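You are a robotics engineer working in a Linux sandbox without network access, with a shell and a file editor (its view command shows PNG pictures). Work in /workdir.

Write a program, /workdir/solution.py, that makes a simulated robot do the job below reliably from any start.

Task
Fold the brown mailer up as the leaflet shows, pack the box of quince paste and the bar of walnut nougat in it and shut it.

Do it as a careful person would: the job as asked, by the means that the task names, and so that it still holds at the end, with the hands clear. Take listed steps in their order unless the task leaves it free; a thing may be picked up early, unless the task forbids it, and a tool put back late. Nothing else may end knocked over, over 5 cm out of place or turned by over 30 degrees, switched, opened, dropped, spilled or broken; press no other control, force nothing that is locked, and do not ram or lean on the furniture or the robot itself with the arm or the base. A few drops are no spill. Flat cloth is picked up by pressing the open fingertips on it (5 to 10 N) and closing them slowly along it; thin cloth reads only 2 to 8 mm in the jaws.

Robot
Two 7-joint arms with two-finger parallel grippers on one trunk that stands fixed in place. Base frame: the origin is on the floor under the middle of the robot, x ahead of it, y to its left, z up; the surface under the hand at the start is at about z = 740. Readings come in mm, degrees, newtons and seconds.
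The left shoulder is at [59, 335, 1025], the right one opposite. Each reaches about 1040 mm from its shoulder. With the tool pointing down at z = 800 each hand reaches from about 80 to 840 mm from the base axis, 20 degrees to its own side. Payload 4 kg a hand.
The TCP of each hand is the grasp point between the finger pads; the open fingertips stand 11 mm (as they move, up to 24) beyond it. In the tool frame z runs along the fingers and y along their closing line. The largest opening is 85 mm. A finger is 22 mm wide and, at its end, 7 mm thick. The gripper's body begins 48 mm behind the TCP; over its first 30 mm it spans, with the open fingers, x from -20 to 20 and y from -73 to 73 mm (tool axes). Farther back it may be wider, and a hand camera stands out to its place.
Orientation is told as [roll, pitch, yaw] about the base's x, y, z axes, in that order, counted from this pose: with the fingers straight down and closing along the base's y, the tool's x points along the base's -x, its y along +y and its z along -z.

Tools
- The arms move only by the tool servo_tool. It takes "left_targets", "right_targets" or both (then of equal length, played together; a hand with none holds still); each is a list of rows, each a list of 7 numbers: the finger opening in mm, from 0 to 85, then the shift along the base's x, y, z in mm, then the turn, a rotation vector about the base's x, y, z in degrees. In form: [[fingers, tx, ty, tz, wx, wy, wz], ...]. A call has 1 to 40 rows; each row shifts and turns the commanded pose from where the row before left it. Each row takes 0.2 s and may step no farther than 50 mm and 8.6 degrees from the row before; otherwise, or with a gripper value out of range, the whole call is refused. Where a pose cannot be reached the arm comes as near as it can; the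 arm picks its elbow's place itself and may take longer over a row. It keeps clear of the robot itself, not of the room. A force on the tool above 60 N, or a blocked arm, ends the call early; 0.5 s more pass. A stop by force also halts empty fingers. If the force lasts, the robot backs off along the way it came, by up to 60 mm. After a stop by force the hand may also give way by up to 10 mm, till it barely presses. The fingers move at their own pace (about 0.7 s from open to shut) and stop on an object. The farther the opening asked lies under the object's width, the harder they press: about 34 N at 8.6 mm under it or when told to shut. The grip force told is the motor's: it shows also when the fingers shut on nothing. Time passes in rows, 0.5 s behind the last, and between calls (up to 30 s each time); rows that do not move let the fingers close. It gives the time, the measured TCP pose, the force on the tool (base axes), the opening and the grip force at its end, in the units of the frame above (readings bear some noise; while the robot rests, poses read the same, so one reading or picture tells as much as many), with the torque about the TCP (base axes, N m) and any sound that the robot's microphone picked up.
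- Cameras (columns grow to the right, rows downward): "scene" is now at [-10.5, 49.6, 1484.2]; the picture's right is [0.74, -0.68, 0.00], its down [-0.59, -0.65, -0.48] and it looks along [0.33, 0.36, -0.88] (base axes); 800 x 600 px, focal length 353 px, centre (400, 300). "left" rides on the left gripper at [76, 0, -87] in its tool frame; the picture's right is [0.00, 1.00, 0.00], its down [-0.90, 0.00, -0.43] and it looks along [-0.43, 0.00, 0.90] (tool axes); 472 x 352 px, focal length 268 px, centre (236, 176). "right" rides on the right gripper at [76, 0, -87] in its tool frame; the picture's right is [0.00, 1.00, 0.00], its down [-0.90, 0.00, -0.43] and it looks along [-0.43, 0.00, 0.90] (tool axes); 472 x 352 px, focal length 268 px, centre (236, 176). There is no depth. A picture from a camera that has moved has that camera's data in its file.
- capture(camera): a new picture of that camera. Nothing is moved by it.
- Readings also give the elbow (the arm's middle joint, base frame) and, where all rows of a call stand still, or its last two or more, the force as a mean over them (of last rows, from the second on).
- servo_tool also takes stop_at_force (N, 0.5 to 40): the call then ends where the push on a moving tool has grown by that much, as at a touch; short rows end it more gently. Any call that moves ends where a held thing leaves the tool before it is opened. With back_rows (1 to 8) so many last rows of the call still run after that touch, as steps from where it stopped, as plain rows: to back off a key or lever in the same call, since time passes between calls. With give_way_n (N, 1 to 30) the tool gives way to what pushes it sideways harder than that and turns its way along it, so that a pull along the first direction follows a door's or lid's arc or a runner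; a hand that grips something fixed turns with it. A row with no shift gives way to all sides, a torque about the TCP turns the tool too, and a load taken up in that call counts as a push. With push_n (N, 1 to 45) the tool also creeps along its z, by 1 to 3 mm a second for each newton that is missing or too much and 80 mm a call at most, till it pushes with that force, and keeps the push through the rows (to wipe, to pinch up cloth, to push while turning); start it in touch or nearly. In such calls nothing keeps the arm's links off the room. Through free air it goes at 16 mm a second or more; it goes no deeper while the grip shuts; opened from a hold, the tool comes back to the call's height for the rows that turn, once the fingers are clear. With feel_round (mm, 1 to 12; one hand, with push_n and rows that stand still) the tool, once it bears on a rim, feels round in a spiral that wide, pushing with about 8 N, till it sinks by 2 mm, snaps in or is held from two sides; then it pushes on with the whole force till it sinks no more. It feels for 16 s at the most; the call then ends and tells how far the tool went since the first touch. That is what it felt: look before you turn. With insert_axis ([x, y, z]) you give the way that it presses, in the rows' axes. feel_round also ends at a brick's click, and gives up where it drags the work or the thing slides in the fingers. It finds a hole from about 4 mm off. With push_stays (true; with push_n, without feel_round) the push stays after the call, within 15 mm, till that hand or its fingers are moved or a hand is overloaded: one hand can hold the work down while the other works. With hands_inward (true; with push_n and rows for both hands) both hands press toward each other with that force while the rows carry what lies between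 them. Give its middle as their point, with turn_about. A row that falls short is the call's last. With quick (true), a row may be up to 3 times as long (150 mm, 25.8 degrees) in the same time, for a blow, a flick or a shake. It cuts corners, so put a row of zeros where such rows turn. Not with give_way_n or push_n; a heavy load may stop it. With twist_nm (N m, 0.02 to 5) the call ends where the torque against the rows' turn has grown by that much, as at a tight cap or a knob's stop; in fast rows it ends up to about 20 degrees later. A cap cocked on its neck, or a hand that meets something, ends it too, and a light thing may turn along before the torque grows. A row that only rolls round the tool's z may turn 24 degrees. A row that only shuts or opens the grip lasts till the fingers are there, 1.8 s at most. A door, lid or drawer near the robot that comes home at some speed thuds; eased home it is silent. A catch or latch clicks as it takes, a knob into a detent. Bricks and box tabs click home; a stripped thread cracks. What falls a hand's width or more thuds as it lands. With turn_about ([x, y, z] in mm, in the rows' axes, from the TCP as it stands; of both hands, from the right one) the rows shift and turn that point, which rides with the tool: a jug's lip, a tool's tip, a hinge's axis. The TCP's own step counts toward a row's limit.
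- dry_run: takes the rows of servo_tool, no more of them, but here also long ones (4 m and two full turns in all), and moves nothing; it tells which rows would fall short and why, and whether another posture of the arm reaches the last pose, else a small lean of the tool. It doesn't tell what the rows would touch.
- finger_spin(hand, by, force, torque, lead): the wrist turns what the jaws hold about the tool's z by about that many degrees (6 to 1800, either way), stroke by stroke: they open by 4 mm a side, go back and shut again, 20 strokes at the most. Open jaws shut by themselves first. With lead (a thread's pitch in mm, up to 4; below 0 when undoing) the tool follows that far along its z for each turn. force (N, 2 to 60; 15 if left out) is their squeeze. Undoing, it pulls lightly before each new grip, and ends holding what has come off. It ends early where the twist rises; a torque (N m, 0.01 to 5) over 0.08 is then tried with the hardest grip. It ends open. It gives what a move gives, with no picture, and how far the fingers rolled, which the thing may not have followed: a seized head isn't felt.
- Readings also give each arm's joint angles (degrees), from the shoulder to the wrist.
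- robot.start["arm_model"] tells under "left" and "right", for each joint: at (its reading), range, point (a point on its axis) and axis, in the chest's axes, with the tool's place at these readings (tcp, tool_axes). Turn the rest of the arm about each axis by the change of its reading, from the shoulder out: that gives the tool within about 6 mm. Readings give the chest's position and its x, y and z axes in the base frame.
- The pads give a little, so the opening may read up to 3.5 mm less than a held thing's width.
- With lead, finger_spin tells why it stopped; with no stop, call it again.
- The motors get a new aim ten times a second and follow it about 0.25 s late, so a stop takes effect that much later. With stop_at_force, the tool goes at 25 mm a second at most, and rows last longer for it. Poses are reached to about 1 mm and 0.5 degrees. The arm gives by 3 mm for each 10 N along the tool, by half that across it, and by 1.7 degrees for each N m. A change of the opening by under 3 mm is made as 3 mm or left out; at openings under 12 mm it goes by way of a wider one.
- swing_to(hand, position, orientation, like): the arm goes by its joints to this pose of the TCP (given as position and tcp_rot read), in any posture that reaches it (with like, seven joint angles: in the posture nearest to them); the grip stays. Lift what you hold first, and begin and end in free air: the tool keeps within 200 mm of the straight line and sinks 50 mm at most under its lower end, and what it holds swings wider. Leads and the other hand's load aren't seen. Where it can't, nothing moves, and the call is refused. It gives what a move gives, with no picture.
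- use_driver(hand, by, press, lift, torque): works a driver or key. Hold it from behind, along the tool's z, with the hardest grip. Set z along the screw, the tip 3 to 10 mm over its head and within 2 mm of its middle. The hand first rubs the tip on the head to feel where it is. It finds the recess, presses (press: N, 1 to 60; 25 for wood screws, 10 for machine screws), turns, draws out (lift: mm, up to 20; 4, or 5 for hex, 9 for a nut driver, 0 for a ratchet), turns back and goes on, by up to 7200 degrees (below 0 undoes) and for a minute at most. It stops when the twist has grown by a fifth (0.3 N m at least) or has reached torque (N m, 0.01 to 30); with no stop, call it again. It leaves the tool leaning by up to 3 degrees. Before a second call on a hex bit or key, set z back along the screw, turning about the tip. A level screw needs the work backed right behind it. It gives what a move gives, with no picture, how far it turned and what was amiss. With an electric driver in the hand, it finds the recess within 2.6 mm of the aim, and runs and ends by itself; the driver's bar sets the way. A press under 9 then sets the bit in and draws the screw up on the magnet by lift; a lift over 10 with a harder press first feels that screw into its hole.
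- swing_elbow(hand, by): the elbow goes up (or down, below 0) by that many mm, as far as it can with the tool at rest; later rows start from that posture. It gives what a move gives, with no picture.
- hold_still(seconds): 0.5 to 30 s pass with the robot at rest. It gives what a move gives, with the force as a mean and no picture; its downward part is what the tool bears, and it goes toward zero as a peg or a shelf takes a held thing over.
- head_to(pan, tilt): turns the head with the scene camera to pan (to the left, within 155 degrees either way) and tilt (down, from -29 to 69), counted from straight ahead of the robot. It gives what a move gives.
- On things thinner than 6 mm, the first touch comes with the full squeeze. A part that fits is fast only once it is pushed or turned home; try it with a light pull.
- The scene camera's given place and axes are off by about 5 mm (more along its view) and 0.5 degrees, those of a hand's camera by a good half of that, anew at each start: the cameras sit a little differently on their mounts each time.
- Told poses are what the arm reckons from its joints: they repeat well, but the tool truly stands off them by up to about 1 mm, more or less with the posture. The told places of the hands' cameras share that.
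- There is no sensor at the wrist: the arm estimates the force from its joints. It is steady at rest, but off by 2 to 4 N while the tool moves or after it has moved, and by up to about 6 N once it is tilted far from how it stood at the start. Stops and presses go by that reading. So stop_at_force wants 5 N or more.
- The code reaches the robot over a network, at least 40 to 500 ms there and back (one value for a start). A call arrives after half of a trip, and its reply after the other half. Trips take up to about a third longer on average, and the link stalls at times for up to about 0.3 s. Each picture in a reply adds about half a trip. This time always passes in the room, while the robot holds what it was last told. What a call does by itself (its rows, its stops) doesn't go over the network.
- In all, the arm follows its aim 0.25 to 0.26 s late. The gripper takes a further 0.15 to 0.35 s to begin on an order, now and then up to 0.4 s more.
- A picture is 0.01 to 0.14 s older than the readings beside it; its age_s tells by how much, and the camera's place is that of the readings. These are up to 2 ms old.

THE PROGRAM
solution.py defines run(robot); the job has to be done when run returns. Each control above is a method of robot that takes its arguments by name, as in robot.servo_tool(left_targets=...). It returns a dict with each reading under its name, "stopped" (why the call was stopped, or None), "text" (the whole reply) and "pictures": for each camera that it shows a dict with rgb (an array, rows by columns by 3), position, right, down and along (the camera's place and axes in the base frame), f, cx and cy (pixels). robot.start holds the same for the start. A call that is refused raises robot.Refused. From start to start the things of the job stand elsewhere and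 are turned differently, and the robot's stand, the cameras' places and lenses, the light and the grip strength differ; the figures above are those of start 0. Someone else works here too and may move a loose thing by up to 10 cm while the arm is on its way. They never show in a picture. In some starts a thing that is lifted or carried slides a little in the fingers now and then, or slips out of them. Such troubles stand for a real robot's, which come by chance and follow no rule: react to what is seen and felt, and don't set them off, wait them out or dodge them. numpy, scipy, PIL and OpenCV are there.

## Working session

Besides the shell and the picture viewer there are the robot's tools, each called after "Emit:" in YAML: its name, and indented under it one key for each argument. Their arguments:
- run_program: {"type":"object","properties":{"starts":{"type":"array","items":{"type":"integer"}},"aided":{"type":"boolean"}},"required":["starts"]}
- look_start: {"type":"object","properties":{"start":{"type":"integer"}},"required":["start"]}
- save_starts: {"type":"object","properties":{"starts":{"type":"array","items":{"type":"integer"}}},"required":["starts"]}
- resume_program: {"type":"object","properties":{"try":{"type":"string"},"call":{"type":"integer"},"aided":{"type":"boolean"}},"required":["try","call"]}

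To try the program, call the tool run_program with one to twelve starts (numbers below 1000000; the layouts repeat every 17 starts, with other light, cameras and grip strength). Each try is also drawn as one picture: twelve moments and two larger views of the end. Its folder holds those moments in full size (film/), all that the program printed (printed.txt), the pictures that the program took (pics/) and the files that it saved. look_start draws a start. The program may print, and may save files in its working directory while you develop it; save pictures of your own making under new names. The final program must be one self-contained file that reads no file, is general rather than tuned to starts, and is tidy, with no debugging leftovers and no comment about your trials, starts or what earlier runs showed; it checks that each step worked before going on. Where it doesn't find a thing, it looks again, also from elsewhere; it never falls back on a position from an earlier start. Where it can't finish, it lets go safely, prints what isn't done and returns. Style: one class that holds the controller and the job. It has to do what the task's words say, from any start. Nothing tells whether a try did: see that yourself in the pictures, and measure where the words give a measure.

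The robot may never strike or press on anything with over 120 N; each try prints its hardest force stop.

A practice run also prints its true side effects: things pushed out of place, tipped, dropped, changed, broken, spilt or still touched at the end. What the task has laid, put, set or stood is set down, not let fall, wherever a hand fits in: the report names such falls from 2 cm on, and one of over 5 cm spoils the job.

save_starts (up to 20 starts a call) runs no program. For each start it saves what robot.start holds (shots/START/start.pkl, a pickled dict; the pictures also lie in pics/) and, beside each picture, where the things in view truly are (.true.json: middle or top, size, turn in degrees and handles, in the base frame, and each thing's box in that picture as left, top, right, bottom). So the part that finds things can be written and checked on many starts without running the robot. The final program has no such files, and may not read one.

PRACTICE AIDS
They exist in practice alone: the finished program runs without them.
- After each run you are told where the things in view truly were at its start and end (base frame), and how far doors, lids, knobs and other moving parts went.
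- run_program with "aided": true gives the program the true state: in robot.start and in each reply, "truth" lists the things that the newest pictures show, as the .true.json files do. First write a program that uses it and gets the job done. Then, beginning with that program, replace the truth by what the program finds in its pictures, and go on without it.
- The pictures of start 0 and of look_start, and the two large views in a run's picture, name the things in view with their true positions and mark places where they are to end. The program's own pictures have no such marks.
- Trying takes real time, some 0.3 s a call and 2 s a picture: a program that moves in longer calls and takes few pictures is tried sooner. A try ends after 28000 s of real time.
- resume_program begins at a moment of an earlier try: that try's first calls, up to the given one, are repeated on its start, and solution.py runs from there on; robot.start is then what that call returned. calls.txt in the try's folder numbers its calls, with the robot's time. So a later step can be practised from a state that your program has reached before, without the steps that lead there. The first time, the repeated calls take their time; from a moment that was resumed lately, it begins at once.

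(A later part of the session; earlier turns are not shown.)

Emit:
resume_program:
  try: "019_start0"
  call: 60
  aided: true

```text
start 0: the program ran to its end; ended at 317 s after 93 calls; force stops 0; side effects: gift tray was pushed out of place; picture: runs/038_start0/film.png
truly, at the start (base frame, mm): brown mailer middle [446.0, 617.0, 741.0], turned -103.0 degrees; box of quince paste middle [530.0, 228.0, 753.0], turned 169.0 degrees; brown mailer inside top [450.0, 616.0, 743.0], turned -103.0 degrees; bar of walnut nougat middle [407.0, 239.0, 753.0], turned 180.0 degrees; brown mailer back wall middle [533.0, 596.0, 741.0], turned to -0.0 degrees (shut 90.0, open 0.0); brown mailer right back ear middle [505.0, 485.0, 741.0], turned to 0.0 degrees (shut 90.0, open 0.0); brown mailer right outer wall middle [417.0, 494.0, 741.0], turned to -0.0 degrees (shut 90.0, open 0.0); brown mailer lid middle [618.0, 577.0, 741.0], turned to -0.0 degrees (shut 90.0, open 0.0); brown mailer right wall top middle [409.0, 459.0, 741.0], turned to 0.0 degrees (shut 90.0, open 0.0); brown mailer right lid wing middle [594.0, 473.0, 741.0], turned to 0.0 degrees (shut 90.0, open 0.0); brown mailer front wall middle [360.0, 637.0, 741.0], turned to 0.0 degrees (shut 90.0, open 0.0); brown mailer left back ear middle [558.0, 709.0, 741.0], turned to 0.0 degrees (shut 90.0, open 0.0); brown mailer right front ear middle [335.0, 525.0, 741.0], turned to -0.0 degrees (shut 90.0, open 0.0); brown mailer right inner wall middle [401.0, 425.0, 741.0], turned to 0.0 degrees (shut 90.0, open 0.0); brown mailer left outer wall middle [475.0, 739.0, 741.0], turned to -0.0 degrees (shut 90.0, open 0.0); brown mailer left lid wing middle [642.0, 680.0, 741.0],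 turned to 0.0 degrees (shut 90.0, open 0.0)
truly, at the end (base frame, mm): brown mailer middle [382.0, 262.0, 741.0], turned -89.0 degrees; box of quince paste middle [780.0, 204.0, 753.0], turned -96.0 degrees; brown mailer inside top [386.0, 262.0, 743.0], turned -89.0 degrees; bar of walnut nougat middle [780.0, 80.0, 753.0], turned -85.0 degrees; brown mailer left front ear middle [326.0, 358.0, 780.0], turned to 70.7 degrees (shut 90.0, open 0.0); brown mailer right front ear middle [332.0, 166.0, 781.0], turned to 79.1 degrees (shut 90.0, open 0.0); brown mailer right back ear middle [462.0, 163.0, 774.0], turned to 64.4 degrees (shut 90.0, open 0.0); brown mailer left outer wall middle [379.0, 388.0, 742.0], turned to 0.0 degrees (shut 90.0, open 0.0); brown mailer left lid wing middle [524.0, 371.0, 814.0], turned to 6.7 degrees (shut 90.0, open 0.0); brown mailer left back ear middle [465.0, 379.0, 753.0], turned to -0.1 degrees (shut 90.0, open 0.0); brown mailer front wall middle [308.0, 260.0, 769.0], turned to 57.6 degrees (shut 90.0, open 0.0); brown mailer right outer wall middle [385.0, 136.0, 742.0], turned to 0.3 degrees (shut 90.0, open 0.0); brown mailer left wall top middle [378.0, 423.0, 742.0], turned to -0.0 degrees (shut 90.0, open 0.0); brown mailer right wall top middle [386.0, 100.0, 742.0], turned to 0.6 degrees (shut 90.0, open 0.0); brown mailer back wall middle [469.0, 264.0, 754.0], turned to 21.8 degrees (shut 90.0, open 0.0); brown mailer right inner wall middle [387.0, 66.0, 751.0], turned to 15.4 degrees (shut 90.0, open 0.0)
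truly, parts that move: brown mailer back wall turns from 90 (shut) to 0 (open) degrees: -0 at the start, -0 to 59.3 on the way, 21.8 at the end; brown mailer right back ear turns from 90 (shut) to 0 (open) degrees: 0 at the start, 0 to 128.3 on the way, 64.4 at the end; brown mailer right outer wall turns from 90 (shut) to 0 (open) degrees: -0 at the start, -0 to 0.3 on the way, 0.3 at the end; brown mailer lid turns from 90 (shut) to 0 (open) degrees: -0 at the start, -0 to 73.4 on the way, 35.6 at the end; brown mailer right wall top turns from 90 (shut) to 0 (open) degrees: 0 at the start, 0 to 9 on the way, 0.6 at the end; brown mailer right lid wing turns from 90 (shut) to 0 (open) degrees: 0 at the start, 0 to 0 on the way, 0 at the end; brown mailer front wall turns from 90 (shut) to 0 (open) degrees: 0 at the start, 0 to 139 on the way, 57.6 at the end; brown mailer left back ear turns from 90 (shut) to 0 (open) degrees: 0 at the start, -0.1 to 1.8 on the way, -0.1 at the end
,-1.7) g0.0/27.6 | m[0, 4, 1] y2 t0 B=21 F=60 lfe=78 rbe=65
[60] over | r(-47.8,-57.3,38.7) F(-0.1,-2.0,-1.0) g0.0/27.2 | m[0, 4, 1] y2 t0 B=21 F=59 lfe=78 rbe=65 rfe=156
[61] off | r(-53.8,-154.2,105.8) F(0.6,-2.1,-0.6) g0.0/27.2 | m[0, 4, 1] y2 t0 B=21 F=58 lfe=78 L=36 rfe=79
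[66] seat z0=-0.2 edge=129.3 lag=9.7 | r(0.4,-222.5,-0.3) F(0.6,-15.7,9.4) g0.0/27.2 | m[0, 4, 1] y2 t0 B=21 F=58 lfe=78 rbe=65 rfe=79
[67] lift | r(-0.1,-201.3,46.5) F(-0.8,-10.4,8.7) g0.0/27.3 | m[0, 4, 1] y2 t0 B=21 F=58 lfe=78 rbe=65 rfe=79 rI=39 rT=9
calls 70
[72] touch | l(2.8,97.2,55.1) F(0.1,1.6,1.2) g76.5/0.0 | m[-3, 3, 1] y4 t0 B=21 F=58 lfe=71 lW=7 rfe=79 rI=16 rT=1
[73] g60 | l(0.9,96.6,50.5) F(0.6,1.7,1.0) g60.5/0.0 | m[-3, 3, 1] y4 t0 B=21 F=58 lfe=71 lW=7 rfe=79 rI=16 rT=1
[74] g44 | l(0.9,96.6,47.4) F(0.6,1.8,1.0) g43.9/0.0 | m[-3, 3, 1] y4 t0 B=21 F=58 lfe=71 lW=7 rfe=79 rI=16 rT=1
[75] g30 | l(0.9,96.4,43.8) F(-0.4,0.7,0.6) g29.9/0.1 | m[-3, 3, 1] y4 t0 B=21 F=58 lfe=71 lW=7 rfe=79 rI=16 rT=1
[76] g18 | l(1.1,96.6,39.4) F(0.5,1.3,1.8) g18.0/0.1 | m[-3, 3, 1] y4 t0 B=21 F=58 lfe=71 lW=7 rfe=79 rI=16 rT=1
[79] held | l(0.9,96.4,14.5) F(-0.2,0.6,1.5) g18.0/0.1 | m[-3, 3, 1] y4 t0 B=21 F=58 lfe=71 lW=7 rfe=79 rI=16 rT=1
[80] edge | r(-1.0,-165.0,81.3) F(-0.2,-0.9,-1.5) g0.0/27.1 | m[0, 19, 1] y2 t0 B=22 F=58 lfe=71 rbe=64 rfe=79 rI=15 rT=1
[81] rise | r(-1.5,-77.7,100.7) F(-0.9,-0.3,-1.1) g39.4/0.0 | m[0, 19, 1] y2 t0 B=22 F=58 lfe=71 rbe=64 rfe=79 rI=15 rT=1
[82] flat | r(-2.1,-56.4,73.3) F(-1.1,-0.0,-1.5) g47.6/0.0 | m[0, 19, 1] y2 t0 B=22 F=58 lfe=71 rbe=64 rfe=79 rI=15 rT=1
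[83] down(88, 120, 10, 35, 1) | r(-0.9,-65.5,52.8) F(-1.2,1.8,-1.9) g32.3/0.1 | m[0, 19, 1] y2 t0 B=22 F=58 lfe=71 rbe=64 rfe=79 rI=15 rT=1
[84] down(89, 132, 15) | r(-0.9,-71.0,44.6) F(-1.6,2.0,-1.6) g24.1/0.1 | m[0, 19, 1] y2 t0 B=22 F=58 lfe=71 rbe=64 rfe=79 rI=15 rT=1
[85] down(90, 125, 40) | r(-1.2,-77.3,38.6) F(-1.6,0.8,-1.9) g16.0/0.2 | m[0, 19, 1] y2 t0 B=22 F=58 lfe=71 rbe=64 rfe=79 rI=15 rT=1
[86] down(90, 110, 62) | r(-1.4,-79.7,34.9) F(-1.2,1.0,-0.5) g16.0/0.1 | m[0, 19, 1] y2 t0 B=22 F=58 lfe=71 rbe=64 rfe=79 rI=15 rT=1
[88] pinch | r(-1.1,-83.4,31.4) F(-1.8,0.8,0.7) g0.0/25.8 | m[0, 19, 1] y2 t0 B=22 F=58 lfe=71 rbe=64 rfe=79 rI=15 rT=1
[89] open | r(-1.1,-88.4,32.1) F(-1.9,0.8,0.6) g29.9/0.0 | m[0, 19, 1] y2 t0 B=22 F=58 lfe=71 rbe=64 rfe=79 rI=15 rT=1
[93] end | r(-1.3,-88.8,141.8) F(-1.2,-0.3,0.5) g29.9/0.2 | m[0, 19, 1] y2 t0 B=22 F=58 lfe=71 lW=7 L=36 rbe=64 rfe=79 rI=15 rT=1
```

```bash
cd /workdir && ./last | head -24 | cut -c1-170
```

```text
pin [-0.4  0.2 35.7] [ -5.4   1.7 -17. ]
[10] seat z0=-0.3 edge=65.1 lag=11.6 | r(-121.6,-29.2,-0.4) F(-14.6,-2.2,6.4) g0.0/23.7 | m[0, 0, 1] y0 t0 
[11] lift | r(-107.7,-29.4,40.7) F(-10.4,0.6,5.0) g0.0/23.7 | m[0, 0, 1] y0 t0 F=39
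[14] over | r(-20.8,-29.9,33.7) F(-4.0,-2.2,7.6) g0.0/23.9 | m[0, 0, 1] y0 t0 F=139 lfe=-7 rfe=-7
[16] done | r(-102.0,-30.9,120.7) F(-1.8,-1.2,-1.3) g0.0/27.8 | m[-1, 0, 2] y0 t0 F=71 lfe=-1 rfe=-1
pin [-0.2 -2.1 27.9] [ -3.7  -6.  -23.4]
[26] seat z0=-0.0 edge=228.9 lag=7.2 | l(285.4,-7.7,1.4) F(13.2,1.0,0.5) g0.0/23.6 | m[-5, 1, 1] y0 t0 F=71 lfe=-1 rfe=-1
[27] lift | l(251.6,-7.6,106.7) F(4.8,2.5,2.7) g0.0/23.9 | m[-6, 1, 1] y0 t0 B=7 F=71 lfe=-1 L=26 rfe=-1 T=8
[29] up | l(189.1,-8.7,171.6) F(0.6,1.5,0.5) g0.0/23.8 | m[-6, 1, 1] y0 t0 B=18 F=71 lfe=-1 L=43 rfe=-1 T=5
[32] push | l(109.1,111.6,107.3) F(2.4,1.5,-0.9) g70.7/1.7 | m[-6, 1, 1] y0 t0 B=24 F=71 lfe=-1 lW=6 L=66 rfe=-1 T=1
[34] grip | l(108.3,112.0,108.1) F(2.7,1.3,0.2) g3.1/28.7 | m[-6, 1, 1] y0 t0 B=23 F=71 lfe=-1 lW=1 L=69 rfe=-1 T=1
[35] a(115,) | l(36.8,111.8,126.4) F(5.5,1.5,6.0) g8.8/34.0 | m[-6, 1, 1] y0 t0 B=59 F=71 lfe=-1 lW=9 L=61 rfe=-1 T=1
[36] a(148, -58) | l(22.3,110.9,113.7) F(21.2,4.1,28.3) g10.9/34.0 | m[-6, 1, 1] y0 t0 B=57 F=71 lfe=-1 lW=20 L=73 rfe=-1 T=-21
[38] open | l(101.0,111.1,121.1) F(2.0,1.1,0.2) g20.1/0.0 | m[-7, 1, 1] y0 t0 B=37 F=71 lfe=-1 lW=8 L=52 rfe=-1 T=-7
[39] done | r(-38.9,-8.6,2.2) F(-5.1,-2.3,29.6) g0.0/23.8 | m[-7, 1, 1] y0 t0 B=25 F=71 lfe=-1 lW=7 L=36 rfe=-1
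[43] over | l(48.7,58.3,38.1) F(-0.7,0.4,0.4) g0.0/27.4 | m[1, -4, 1] y-2 t0 B=26 F=70 lfe=-1 lW=7 L=36 rfe=-1
[44] off | l(55.2,155.0,106.0) F(-0.5,0.7,-0.2) g0.0/27.6 | m[1, -3, 1] y-2 t0 B=26 F=70 lfe=-1 lW=7 rfe=-1
[46] over | l(-44.6,58.0,38.1) F(-0.4,2.2,1.4) g0.0/23.7 | m[1, -3, 1] y-2 t0 B=26 F=61 lfe=153 L=36 rfe=-1
[47] off | l(-51.5,154.6,105.3) F(-0.9,0.8,0.2) g0.0/27.1 | m[1, -3, 1] y-2 t0 B=26 F=60 lfe=78 L=36 rfe=-1
pin [-2.2 -0.5 32.8] [ -1.8   2.6 -13.5]
[57] over | r(50.3,-57.7,40.0) F(-2.8,-2.3,0.2) g0.0/27.9 | m[0, 5, 1] y2 t0 B=21 F=60 lfe=78 L=36 rbe=128 rfe=-1
[58] off | r(56.3,-154.9,106.2) F(-0.2,-0.6,-1.7) g0.0/27.6 | m[0, 4, 1] y2 t0 B=21 F=60 lfe=78 rbe=65
[60] over | r(-47.8,-57.3,38.7) F(-0.1,-2.0,-1.0) g0.0/27.2 | m[0, 4, 1] y2 t0 B=21 F=59 lfe=78 rbe=65 rfe=156
[61] off | r(-53.8,-154.2,105.8) F(0.6,-2.1,-0.6) g0.0/27.2 | m[0, 4, 1] y2 t0 B=21 F=58 lfe=78 L=36 rfe=79
```

```bash
cd /workdir; ls; cat lib.py
```

```text
ex
geo.py
last
lib.py
maps.py
mk
mont.py
pics
runs
shots
solution.py
start0
steps.py
util.py
import numpy as np, pickle
from scipy.spatial.transform import Rotation as Rot
DOWN=np.diag([-1.,1,-1]); TABLE=740.
L,R='left','right'
def V(*a): return np.array(a,float)
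def rz(a): return Rot.from_euler('z',a,degrees=True).as_matrix()
def cs(a): return V(np.cos(np.radians(a)),np.sin(np.radians(a)))
def ext(g): return np.sqrt(57**2-(g/2-5.5)**2)-32.6
def pose(p,yaw=0,lean=(0,0),gap=0,off=(0,0),grip=None):
    return V(*p,yaw,*lean,gap,*off,gap if grip is None else grip)
def tcp(q):
    M=Rot.from_rotvec([-q[5],q[4],0],degrees=True).as_matrix()@rz(q[3])@DOWN
    return q[:3]-M@V(q[7],q[8],ext(q[6])),M
def up(q,dz): return q+np.eye(10)[2]*dz
SHORT={'back wall':'B','front wall':'F','right back ear':'rbe','left back ear':'lbe','right front ear':'rfe','left front ear':'lfe','right outer wall':'rO','left outer wall':'lO','right wall top':'rT','left wall top':'lT','right inner wall':'rI','left inner wall':'lI','lid':'L','right lid wing':'rW','left lid wing':'lW','tuck flap':'T'}
MODEL={'left': {'at': [-5.56, 28.61, 38.08, 77.66, -17.41, 79.49, -136.54], 'range': [[-175.0, 175.0], [-126.0, 126.0], [-175.0, 175.0], [2.0, 145.0], [-175.0, 175.0], [-117.0, 117.0], [-175.0, 175.0]], 'point': [[60.0, 330.0, -128.4], [59.5, 335.4, 0.0], [159.1, 351.4, 184.7], [263.3, 356.5, 367.5], [416.4, 492.5, 328.0], [492.3, 563.9, 308.8], [492.5, 564.1, 141.4]], 'axis': [[0.0, 0.0, -1.0], [-0.0968, 0.9953, 0.0], [0.4766, 0.0464, 0.8779], [-0.615, 0.7311, 0.2953], [0.7155, 0.6749, -0.1807], [-0.686, 0.7276, 0.001], [0.0005, 0.0019, -1.0]], 'slides': [False, False, False, False, False, False, False], 'tcp': [492.6, 564.4, -0.7], 'tool_axes': [[-1.0, 0.0025, -0.0005], [0.0025, 1.0, 0.0019], [0.0005, 0.0019, -1.0]]}, 'right': {'at': [52.34, 25.75, 2.61, 70.68, -1.23, 83.57, 130.13], 'range': [[-175.0, 175.0], [-126.0, 126.0], [-175.0, 175.0], [2.0, 145.0], [-175.0, 175.0], [-117.0, 117.0], [-175.0, 175.0]], 'point': [[60.0, -330.0, -128.4], [64.3, -333.3, 0.0], [125.2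, -264.8, 189.5], [176.1, -188.4, 378.8], [304.8, -25.9, 355.5], [372.5, 54.6, 343.6], [372.2, 55.0, 176.2]], 'axis': [[0.0, 0.0, 1.0], [-0.7916, 0.611, 0.0], [-0.2655, -0.3439, -0.9007], [-0.7657, 0.6429, -0.0198], [-0.6407, -0.7596, 0.1116], [-0.7643, 0.6449, 0.0016], [0.0009, -0.0013, 1.0]], 'slides': [False, False, False, False, False, False, False], 'tcp': [372.1, 55.2, 34.1], 'tool_axes': [[-1.0, 0.0005, 0.0009], [0.0005, 1.0, 0.0013], [-0.0009, 0.0013, -1.0]]}}
class Abort(Exception): pass
class C:
    strict=True
    def __init__(s,robot):
        s.r=robot; s.last=robot.start; s.T={}; s.n=0; s.seen=[]; s.o=V(0,0,TABLE); s.a=0
        s.q={}
        for h in(L,R):
            g=s.last[h+'_finger_gap']; g=0 if g<1.5 else min(85,g)
            e=V(*s.last[h+'_position'])-s.last[h+'_elbow']; j=s.last[h+'_joint angles'][6]
            s.q[h]=pose((0,0,0),np.degrees(np.arctan2(e[1],e[0]))-180+(-j if h==L else j),gap=g); s.sync(h)
        s.take(robot.start)
    def take(s,r):
        if 'left_position' in r: s.last=r
        s.seen=[]
        for t in r.get('truth',[]) or []: s.T[t['name']]=t; s.seen.append(t['name'])
        s.n+=1
        return r
    def measured(s,h):
        q=s.q[h].copy(); M=Rot.from_euler('xyz',s.last[h+'_tcp_rot'],degrees=True).as_matrix()
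        z=M[:,2]; q[4:6]=z[:2]/max(np.hypot(*z[:2]),1e-9)*np.degrees(np.arccos(np.clip(z[2],-1,1)))
        T=Rot.from_rotvec([q[5],-q[4],0],degrees=True).as_matrix()@M
        q[3]+=(np.degrees(np.arctan2(T[1,0],T[0,0]))-q[3]+180)%360-180
        q[:3]=s.last[h+'_position']+M@DOWN@V(q[7],q[8],ext(q[6]))
        return q
    def sync(s,h): s.q[h]=s.measured(h)
    def mailer(s):
        m=s.T['brown mailer']; s.o=V(*m['centre'][:2],TABLE); s.a=(m['yaw']+90+180)%360-180
    def at(s,p,yaw=0,lean=(0,0),gap=0,off=(0,0),grip=None):
        M=rz(s.a); return pose(s.o+M@V(*p),yaw+s.a,M[:2,:2]@V(*lean),gap,off,grip)
    def plan(s,ways,mm,deg,jaw):
        rows={h:[] for h in ways}; cur={h:s.q[h] for h in ways}
        for i in range(max(len(w) for w in ways.values())):
            to={h:w[min(i,len(w)-1)] for h,w in ways.items()}; n=1
            for h in ways:
                P=[tcp(cur[h]+(to[h]-cur[h])*t) for t in np.linspace(0,1,5)]
                for (p0,M0),(p1,M1) in zip(P,P[1:]):
                    n=max(n,4*np.linalg.norm(p1-p0)/mm,4*np.degrees(Rot.from_matrix(M1@M0.T).magnitude())/deg)
                if jaw: n=max(n,abs(to[h][9]-cur[h][9])/jaw)
            n=int(np.ceil(n-1e-6))
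            for h in ways:
                Q=[cur[h]+(to[h]-cur[h])*k/n for k in range(n+1)]
                for q0,q1 in zip(Q,Q[1:]):
                    (p0,M0),(p1,M1)=tcp(q0),tcp(q1)
                    rows[h].append([float(x) for x in (np.clip(q1[9] if jaw else to[h][9],0,85),*(p1-p0),*Rot.from_matrix(M1@M0.T).as_rotvec(degrees=True))])
            cur=to
        return rows,cur
    def go(s,mm=42,deg=8,jaw=0,again=2,**kw):
        ways={h:kw.pop(h) for h in(L,R) if h in kw}
        ways={h:(w if isinstance(w,list) else [w]) for h,w in ways.items()}
        rows,end=s.plan(ways,mm,deg,jaw)
        for i in range(0,len(next(iter(rows.values()))),40):
            r=s.take(s.r.servo_tool(**{h+'_targets':v[i:i+40] for h,v in rows.items()},**kw))
            if r['stopped'] or 'out of reach' in r['text']: break
        s.q.update(end)
        for h in(L,R):
            if r['stopped'] or (h in ways and 'push_n' in kw) or h+' hand out of reach' in r['text']: s.sync(h)
        if r['stopped'] and 'left the tool' in r['stopped'] and again:
            print('(left the tool)'); return s.go(mm,deg,jaw,again-1,**ways,**kw)
        if 'out of reach' in r['text'] or (r['stopped'] and 'stop_at_force' not in kw): print('!!',r['stopped'],[l[60:250] for l in r['text'].split('\n') if 'reach' in l])
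        if 'out of reach' in r['text'] and s.strict: s.show('abort','lrj'); raise Abort()
        return r
    def mv(s,h,w,**kw): return s.go(**{h:w},**kw)
    def touch(s,h,q,above=8,below=8,f=5):
        s.mv(h,up(q,above),mm=25); r=s.mv(h,up(q,-below),mm=2,stop_at_force=f)
        return s.q[h][2]-q[2]
    def pin(s,h,q,f=30):
        s.mv(h,[up(q,90),up(q,15)]); s.mv(h,up(q,2),mm=7)
        s.mv(h,[s.q[h]]*5,push_n=f,push_stays=True)
    def unpin(s,h,dz=110):
        s.mv(h,up(s.q[h],dz)); s.sync(h)
    def fk(s,h,j):
        m=MODEL[h]; M=np.eye(3); t=np.zeros(3); pts=[]
        for a0,a,p,ax in zip(m['at'],j,np.array(m['point']),np.array(m['axis'])):
            pts.append(M@p+t); Q=Rot.from_rotvec(ax*(a-a0),degrees=True).as_matrix()
            t=t+M@(p-Q@p); M=M@Q
        B=np.array(s.last['chest axes']).T; o=V(*s.last['chest position'])
        return np.array(pts+[M@m['tcp']+t])@B.T+o,B@M@np.array(m['tool_axes']).T
    def swivel(s,h,j=None):
        P,_=s.fk(h,s.last[h+'_joint angles'] if j is None else j)
        w=P[5]-P[1]; out=np.cross((0,0,1),w); out/=np.linalg.norm(out); top=np.cross(w,out)/np.linalg.norm(w)
        e=P[3]-P[1]; return np.degrees(np.arctan2(e@out,e@top))*(1 if h==L else -1)
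    def posture(s,h,q,sw):
        from scipy.optimize import least_squares
        p,M=tcp(q); j0=V(*s.last[h+'_joint angles'])
        def f(j):
            P,N=s.fk(h,j); return np.r_[P[7]-p,5*Rot.from_matrix(N@M.T).as_rotvec(degrees=True),(s.swivel(h,j)-sw)*.5,(j-j0)*.003]
        rg=np.array(MODEL[h]['range']).T
        return least_squares(f,np.clip(j0,rg[0]+4,rg[1]-4),bounds=(rg[0]+3,rg[1]-3)).x
    def swing(s,h,q,sw):
        j=s.posture(h,q,sw); p,M=tcp(q)
        r=s.take(s.r.swing_to(hand=h,position=p.tolist(),orientation=Rot.from_matrix(M@DOWN).as_euler('xyz',degrees=True).tolist(),like=j.tolist()))
        s.q[h]=q.copy(); return r
    def elbow(s,h,sw,tol=10):
        now=s.swivel(h)
        if abs(now-sw)<tol: return
        if now<8: return s.swing(h,s.q[h],sw)
        dz=s.fk(h,s.posture(h,s.q[h],sw))[0][3][2]-s.last[h+'_elbow'][2]
        s.take(s.r.swing_elbow(hand=h,by=float(dz)))
    def ang(s):
        return ' '.join(f"{SHORT[n[13:]]}={s.T[n]['now']:.0f}" for n in sorted(s.seen) if n[13:] in SHORT and abs(s.T[n]['now'])>0.4)
    def show(s,tag,hands='lr'):
        r=s.last; t=f"[{s.n-1}] {tag}"; M=rz(s.a)
        f=lambda v:'('+','.join(f'{x:.1f}' for x in v)+')'
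        for h in(L,R):
            if h[0] in hands:
                q=s.measured(h); t+=f" | {h[0]}{f(M.T@(q[:3]-s.o))} F{f(M.T@r[h+'_force'])} g{r[h+'_finger_gap']}/{r[h+'_gripper_force']}"
        m=s.T['brown mailer']
        t+=f" | m{np.round(M.T@(np.array(m['centre'])-s.o)).astype(int).tolist()} y{(m['yaw']+90-s.a+180)%360-180:.0f} t{m['tilt']:.0f} {s.ang()}"
        if 'j' in hands: t+=' J'+''.join(str(np.round(r[h+'_joint angles']).astype(int).tolist())+f'sw{s.swivel(h):.0f}' for h in(L,R) if h[0] in hands)
        if r['stopped']: t+=' STOP'
        for l in r['text'].split('\n'):
            if 'sound' in l or 'click' in l: t+=' !! '+l[:120]
        print(t)
    def cap(s,c='scene'): return s.take(s.r.capture(camera=c))
    def wait(s,t): return s.take(s.r.hold_still(seconds=t))
def chain(lengths,angles):
    return sum(l*cs(a) for l,a in zip(lengths,np.cumsum(angles)))
def edge(c,h,hinge,d,yaw,sx):
    """pose maker for a closed hand whose side face pushes toward the hinge"""
    u=cs(d)
    def P(x,z,lean=0,side=0):
        return c.at((*(V(*hinge)+u*x),z),yaw,u*lean+cs(d+90)*side,0,(sx*11,0))
    return P
def seat(c,h,P,r,d,push=11):
    u=cs(d+c.a)
    c.mv(h,[P(r+8,100),P(r+8,10)])
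    c.mv(h,P(r+8,-2.5),mm=4); z0=c.measured(h)[2]-TABLE
    x=r-push
    for k in range(3):
        c.mv(h,P(x,z0-2),mm=3); lag=(c.measured(h)-c.q[h])[:2]@u
        if lag>push-2.5: break
        x-=push-lag
    c.show(f'seat z0={z0:.1f} edge={x+lag:.1f} lag={lag:.1f}',h[0])
    return z0,x+lag
def run(robot):
    try: job(robot)
    except Abort: pass
```

```bash
cd /workdir; cat steps.py; cat ex/g1.py; cat ex/f1.py; cat mk last; ls ex; cat util.py mont.py
```

```text
YAW={L:-360,R:0}; SY={L:1,R:-1}
def pin(c,h,q,f=32):
    c.mv(h,[up(q,100),up(q,12)]); c.mv(h,up(q,4),mm=8); F0=V(*c.last[h+'_force']); w=up(q,-6)
    for k in range(3):
        c.mv(h,w,mm=3); F=c.last[h+'_force']-F0
        if F[2]>f-4: break
        w=w.copy(); w[2]-=(f-F[2])/2.4; w[:2]+=np.clip(F[:2]*f/max(F[2],12)/1.5*.7,-5,5)
    print('pin',np.round(F,1),np.round(c.q[h][:3]-q[:3],1))
def front(c):
    c.swing(L,c.at((42,-30,150),-90,(15,0)),45); pin(c,L,c.at((42,-30,3),-90,(15,0)),36)
    P=edge(c,R,(-56.5,-30),180,0,-1)
    c.mv(R,P(80,150)); z0,r=seat(c,R,P,64.5,180)
    c.mv(R,[P(*((64.5-p)*cs(a)+(r-64.5,z0))) for a,p in ((10,11),(20,11),(30,10),(45,7))],mm=2.5); c.show('lift','r')
    c.mv(R,[P(60,28),P(72,18),P(72,4)],mm=8)
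    c.mv(R,[P(*((64.5-p)*cs(a)+(0,-13))) for a,p in ((16,6),(30,6),(45,5),(60,3),(75,2))],mm=5)
    c.mv(R,[P(*(r*cs(a)+1.5*cs(a-90)+(0,1.5)),lean) for a,r,lean in ((90,50,0),(105,50,5),(120,48,12),(135,46,18),(147,45,22))],mm=5); c.show('over','r')
    c.mv(R,[P(-25,42,18),P(-5,50,10),P(35,60),P(45,120)],mm=12); c.unpin(L); c.show('done','r')
def back(c):
    q=c.at((-34,-10,3),0)
    c.go(left=c.at((200,0,150),-180),right=up(q,130))
    pin(c,R,q,36)
    P=edge(c,L,(56.5,-10),0,-180,-1)
    z0,r=seat(c,L,P,233.5,0,9)
    c.mv(L,[P(*(p*cs(a)+(r-233.5,z0))) for a,p in ((4,225),(8,225),(14,225),(22,224),(28,222))],mm=4); c.show('lift','l')
    c.mv(L,[P(228,50),P(240,30),P(240,3)],mm=15)
    def E(a,p,lean=0,m=17): return P(*(p*cs(a)-m*cs(90-lean)),lean)
    c.mv(L,[E(*a) for a in ((5,228),(12,228),(20,228),(30,229),(40,229),(55,228))],mm=10); c.show('up','l')
    c.mv(L,[E(*a) for a in ((40,232),(25,236),(15,245))]+[P(235,130)],mm=25)
    def W(x,z,lean=0,g=70,grip=None): return c.at((56.5+x,110,z),-90,(lean,0),g,(0,g/2),grip)
    c.mv(L,[W(180,130,12),W(175,30,12),W(168,8,12)],mm=30)
    def H(B,l,lean,m=32,**k): return W(*(chain((65,94),(B,l))-m*cs(90-lean)+(0,1.5)),lean,**k)
    c.mv(L,[H(8,14,12),H(18,24,12),H(30,35,8),H(43,45,0)],mm=10); c.show('push','l')
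    def G(B,l=None,g=3,grip=0):
        l=90-B if l is None else l
        return W(*(chain((65,62),(B,l))+(1.5,1.5)),90-B-l,g,grip)
    c.mv(L,G(43,None,10,10),jaw=8); c.mv(L,[G(43)]*4); c.show('grip','l')
    for A in(((55,),(70,),(85,),(100,),(115,)),((130,-40),(140,-50),(148,-58))):
        c.mv(L,[G(*a) for a in A],mm=6); c.show(f'a{A[-1]}','l')
    c.mv(L,[G(a) for a in (135,120,105)]+[G(90,-10),G(78,-15)],mm=10,deg=4)
    c.mv(L,G(78,-15,20,20)); c.show('open','l')
    q=G(78,-15,20,20); q[:3]+=rz(c.a)@V(0,70,10); c.mv(L,[q,up(q,80)]); c.show('done','r')
def ear(c,h,sx,F,top=160,hh=30,r=38,lean=45):
    sy=SY[h]; H=V(sx*56.5,sy*90,1.5); e=V(0,sy,0)
    ty=V(0,sy*cs(lean)[0],-cs(lean)[1])
    def E(a,clear=0,r=r,dF=0):
        cf,sf=cs(F+dF); u=V(sx*cf,0,sf); n=V(-sx*sf,0,cf)
        ca,sa=cs(a); m=sa*e-ca*n
        return c.at(H+hh*u+r*(ca*e+sa*n)+m*(1.5+clear+11*abs(m[0])+7*abs(m@ty)),YAW[h],(0,sy*lean))
    q=E(0,24,r+30); c.mv(h,[up(q,90),q,E(0,20)])
    c.mv(h,[E(a) for a in (0,20,45,70,90,110,130,145,top)],mm=7); c.show('over',h[0])
    c.mv(h,[E(130,4),E(100,4),E(70,8),E(70,30),up(E(70,45),70)],mm=15); c.show('off',h[0])
def ears(c):
    c.mv(L,c.at((60,230,200),-90)); c.swing(L,c.at((60,200,160),-360,(0,45)),60)
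    ear(c,L,1,64); ear(c,L,-1,70)
    c.unpin(R); c.cap(); c.mailer()
    c.mv(R,c.at((0,-200,160),0,(0,-45)))
    c.swing(L,c.at((-5,50,160),-90),45); pin(c,L,c.at((-5,50,3),-90))
    ear(c,R,1,60); ear(c,R,-1,66)
def wall_pose(c,h,X=0):
    sy=SY[h]
    def S(y,z,lean=0,g=0,t=6.5,grip=None): return c.at((X,sy*(93.2+y),z),YAW[h],(0,sy*lean),g,(0,-sy*(g/2+t)),grip)
    return S
def lift_side(c,h):
    P=wall_pose(c,h)
    c.mv(h,P(145,120))
    z0,r=seat(c,h,P,134.5,90*SY[h],10)
    c.mv(h,[P(*(V(r-62,z0)+(62-p)*cs(a))) for a,p in ((10,10),(20,10),(30,9),(42,7),(52,6))],mm=2.5); c.show('lift',h[0])
    c.mv(h,[P(128,32),P(142,20),P(142,z0+4)],mm=10)
    return r
def hold_ears(c):
    Q=lambda g,z,x=0: c.at((x,97,z),-90,gap=g)
    c.unpin(L); c.mv(L,[Q(76,130,2),Q(76,76,2)]); F0=c.last['left_force'][2]
    c.mv(L,Q(76,55,2),mm=2,stop_at_force=5); z=c.q[L][2]-TABLE; c.show('touch','l')
    for g,dz in((60,3),(44,6),(30,10),(18,13.5)):
        c.mv(L,Q(g,z-2-dz),jaw=3); c.show(f'g{g}','l')
    q=c.q[L].copy()
    for k in range(3):
        f=c.last['left_force'][2]-F0
        if f>18: break
        q=up(q,-(22-f)/2.6); c.mv(L,q,mm=3)
    c.show('held','l')
def side(c,h,r=133):
    S=wall_pose(c,h)
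    def E(O,I,push=0,lean=0,m=14,T=8):
        e=chain((65.1,6.9,62-push),(O,T,I))+(r-134,1.5)
        return S(*(e-m*cs(90-lean)),lean)
    def K(O,I,r=41,t=6.5,g=0,lean=0,grip=None,T=10):
        return S(*(chain((65.1,6.9,r),(O,T,I))+(0,1.5)+1.5*cs(O+T+I-90)),lean,g,t,grip)
    c.mv(h,[E(0,16,3,T=0),E(3,25,3),E(12,33,2,5),E(28,38,1,10)],mm=5); c.show('edge',h[0])
    c.mv(h,[K(48,38,lean=10),K(64,42,lean=10,g=12),K(77,50,lean=10,g=40)],mm=7,jaw=5); c.show('rise',h[0])
    c.mv(h,[K(84,70,lean=10,g=48),K(85,86,lean=8,g=48)],mm=6,jaw=5); c.show('flat',h[0])
    def N(O,I,T=10,r=35,margin=0):
        y,z=chain((65.1,6.9,r),(O,T,I))+(0,1.5)+1.5*cs(O+T+I-90)
        return S(y,z,0,2+65*cs(O)[0]+margin-y,0)
    for A in(((86,105,10,35,3),(88,120,10,35,1)),((89,132,15),),((90,125,40),),((90,110,62),)):
        c.mv(h,[N(*a) for a in A],mm=3,jaw=3); c.show(f'down{A[-1]}',h[0])
    q=S(-8.4,31,0,10,0,0); c.mv(h,q,mm=2); c.mv(h,[q]*3); c.show('pinch',h[0])
    return q
def job(robot):
    c=C(robot); c.mailer(); c.a=1
    front(c); c.mailer(); back(c); c.mailer(); ears(c); r=lift_side(c,R); c.cap(R); print('calls',c.n); hold_ears(c); side(c,R,r)
    q=c.at((0,-89.7,32),0,gap=30); c.mv(R,q); c.show('open','r'); c.mv(R,up(q,110)); c.unpin(L); c.cap(R); c.cap(L); c.show('end','r')
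def run(robot):
    c=C(robot); c.mailer()
    def tr():
        print([(n[:12],c.T[n]['centre'],c.T[n]['yaw']) for n in c.seen if 'mailer' not in n])
    c.go(right=pose((420,-150,950),0,gap=0))
    t=V(462,234); a=-5
    def G(t,a,z,g,grip=None,lean=(0,0)):
        p=t+cs(a+90)*69
        return pose((*p,TABLE+z),a-180,lean,gap=g,grip=grip)
    c.mv(L,G(t,a,130,30)); c.show('over','lj')
    c.mv(L,G(t,a,5.5,30),mm=25); c.mv(L,G(t,a,5.5,4,0)); c.wait(.5); c.show('grip','l')
    c.mv(L,[G(V(600,180),40,5.5,4,0),G(V(780,135),90,5.5,4,0)],mm=15,deg=4); c.show('park','lj')
    c.mv(L,G(V(780,135),90,5.5,30)); c.mv(L,G(V(780,135),90,120,30)); c.cap(L); tr()
    for g,press,mm in((85,15,12),(85,15,4),(85,15,30),(0,15,12),(0,6,12),(85,25,12)):
        c.mailer()
        c.mv(L,c.at((0,0,20),-90,gap=g)); c.touch(L,c.at((0,0,3),-90,gap=g))
        z=c.q[L][2]-TABLE-press/3; c.mv(L,c.at((0,0,z),-90,gap=g)); c.show(f'press {g} {press} {mm}','l')
        c.o=c.o+V(-11,-60,0); c.a+=2
        c.mv(L,c.at((0,0,z),-90,gap=g),mm=mm,deg=3); c.show('  drag','l')
        c.mv(L,c.at((0,0,20),-90,gap=g))
    for k in range(2):
        c.mailer(); g=85
        c.mv(L,c.at((0,0,20),-90,gap=g)); c.touch(L,c.at((0,0,3),-90,gap=g))
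        z=c.q[L][2]-TABLE-5; c.mv(L,c.at((0,0,z),-90,gap=g))
        c.o=V(385,240,TABLE); c.a=0
        c.mv(L,c.at((0,0,z),-90,gap=g),mm=12,deg=3); c.show('  final','lj')
        c.mv(L,c.at((0,0,20),-90,gap=g))
    c.mv(L,c.at((0,0,200),-90,gap=0)); c.mv(L,c.at((50,200,250),-90,gap=0)); c.cap(); c.show('end','l'); tr()
#!/bin/bash
cat lib.py steps.py ex/$1.py > solution.py
#!/bin/bash
cat $(ls -d runs/* | tail -1)/printed.txt
e1.py
e2.py
e3.py
e4.py
e5.py
e6.py
e7.py
f1.py
f2.py
f3.py
f4.py
g1.py
g2.py
g3.py
g4.py
import json,numpy as np,cv2,glob,os
from PIL import Image
def load(path):
    c=json.load(open(path.replace('.png','.json')))
    c={k:np.array(v) if isinstance(v,list) else v for k,v in c.items()}
    c['rgb']=np.array(Image.open(path).convert('RGB'))
    return c
def proj(c,P):
    d=np.asarray(P,float)-c['position']; z=d@c['along']
    return np.stack([c['cx']+c['f']*(d@c['right'])/z,c['cy']+c['f']*(d@c['down'])/z],-1)
def rect(c,o,a,xs,ys,z,s):
    X,Y=np.meshgrid(np.arange(xs[1],xs[0],-1/s),np.arange(ys[1],ys[0],-1/s),indexing='ij')
    P=np.stack([o[0]+X*np.cos(a)-Y*np.sin(a),o[1]+X*np.sin(a)+Y*np.cos(a),X*0+z],-1)
    uv=proj(c,P).astype(np.float32)-0.5
    return cv2.remap(c['rgb'],uv[...,0],uv[...,1],cv2.INTER_CUBIC)
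import sys,glob
from PIL import Image,ImageDraw
run=sys.argv[1]
if run=='l': run=sorted(glob.glob('runs/*/'))[-1]
else: run=sorted(glob.glob(f'runs/{run}*/'))[-1]
pat=sys.argv[2] if len(sys.argv)>2 else 'left'
fs=[f for f in sorted(glob.glob(run+'pics/*.png')) if any(p in f for p in pat.split(',')) and '/000_' not in f]
if len(sys.argv)>3: fs=eval('fs['+sys.argv[3]+']')
w,h=472,352
cols=min(4,len(fs)); rows=(len(fs)+cols-1)//cols
W=Image.new('RGB',(w*cols,h*rows))
for i,f in enumerate(fs):
    im=Image.open(f).convert('RGB')
    if im.size!=(w,h): im=im.crop((164,124,164+w,124+h))
    im=im.point(lambda v:int(255*(v/255)**0.7)); ImageDraw.Draw(im).text((4,4),f.split('/')[-1],fill=(0,255,255))
    W.paste(im,((i%cols)*w,(i//cols)*h))
W.save('pics/a.png'); print(len(fs))
```

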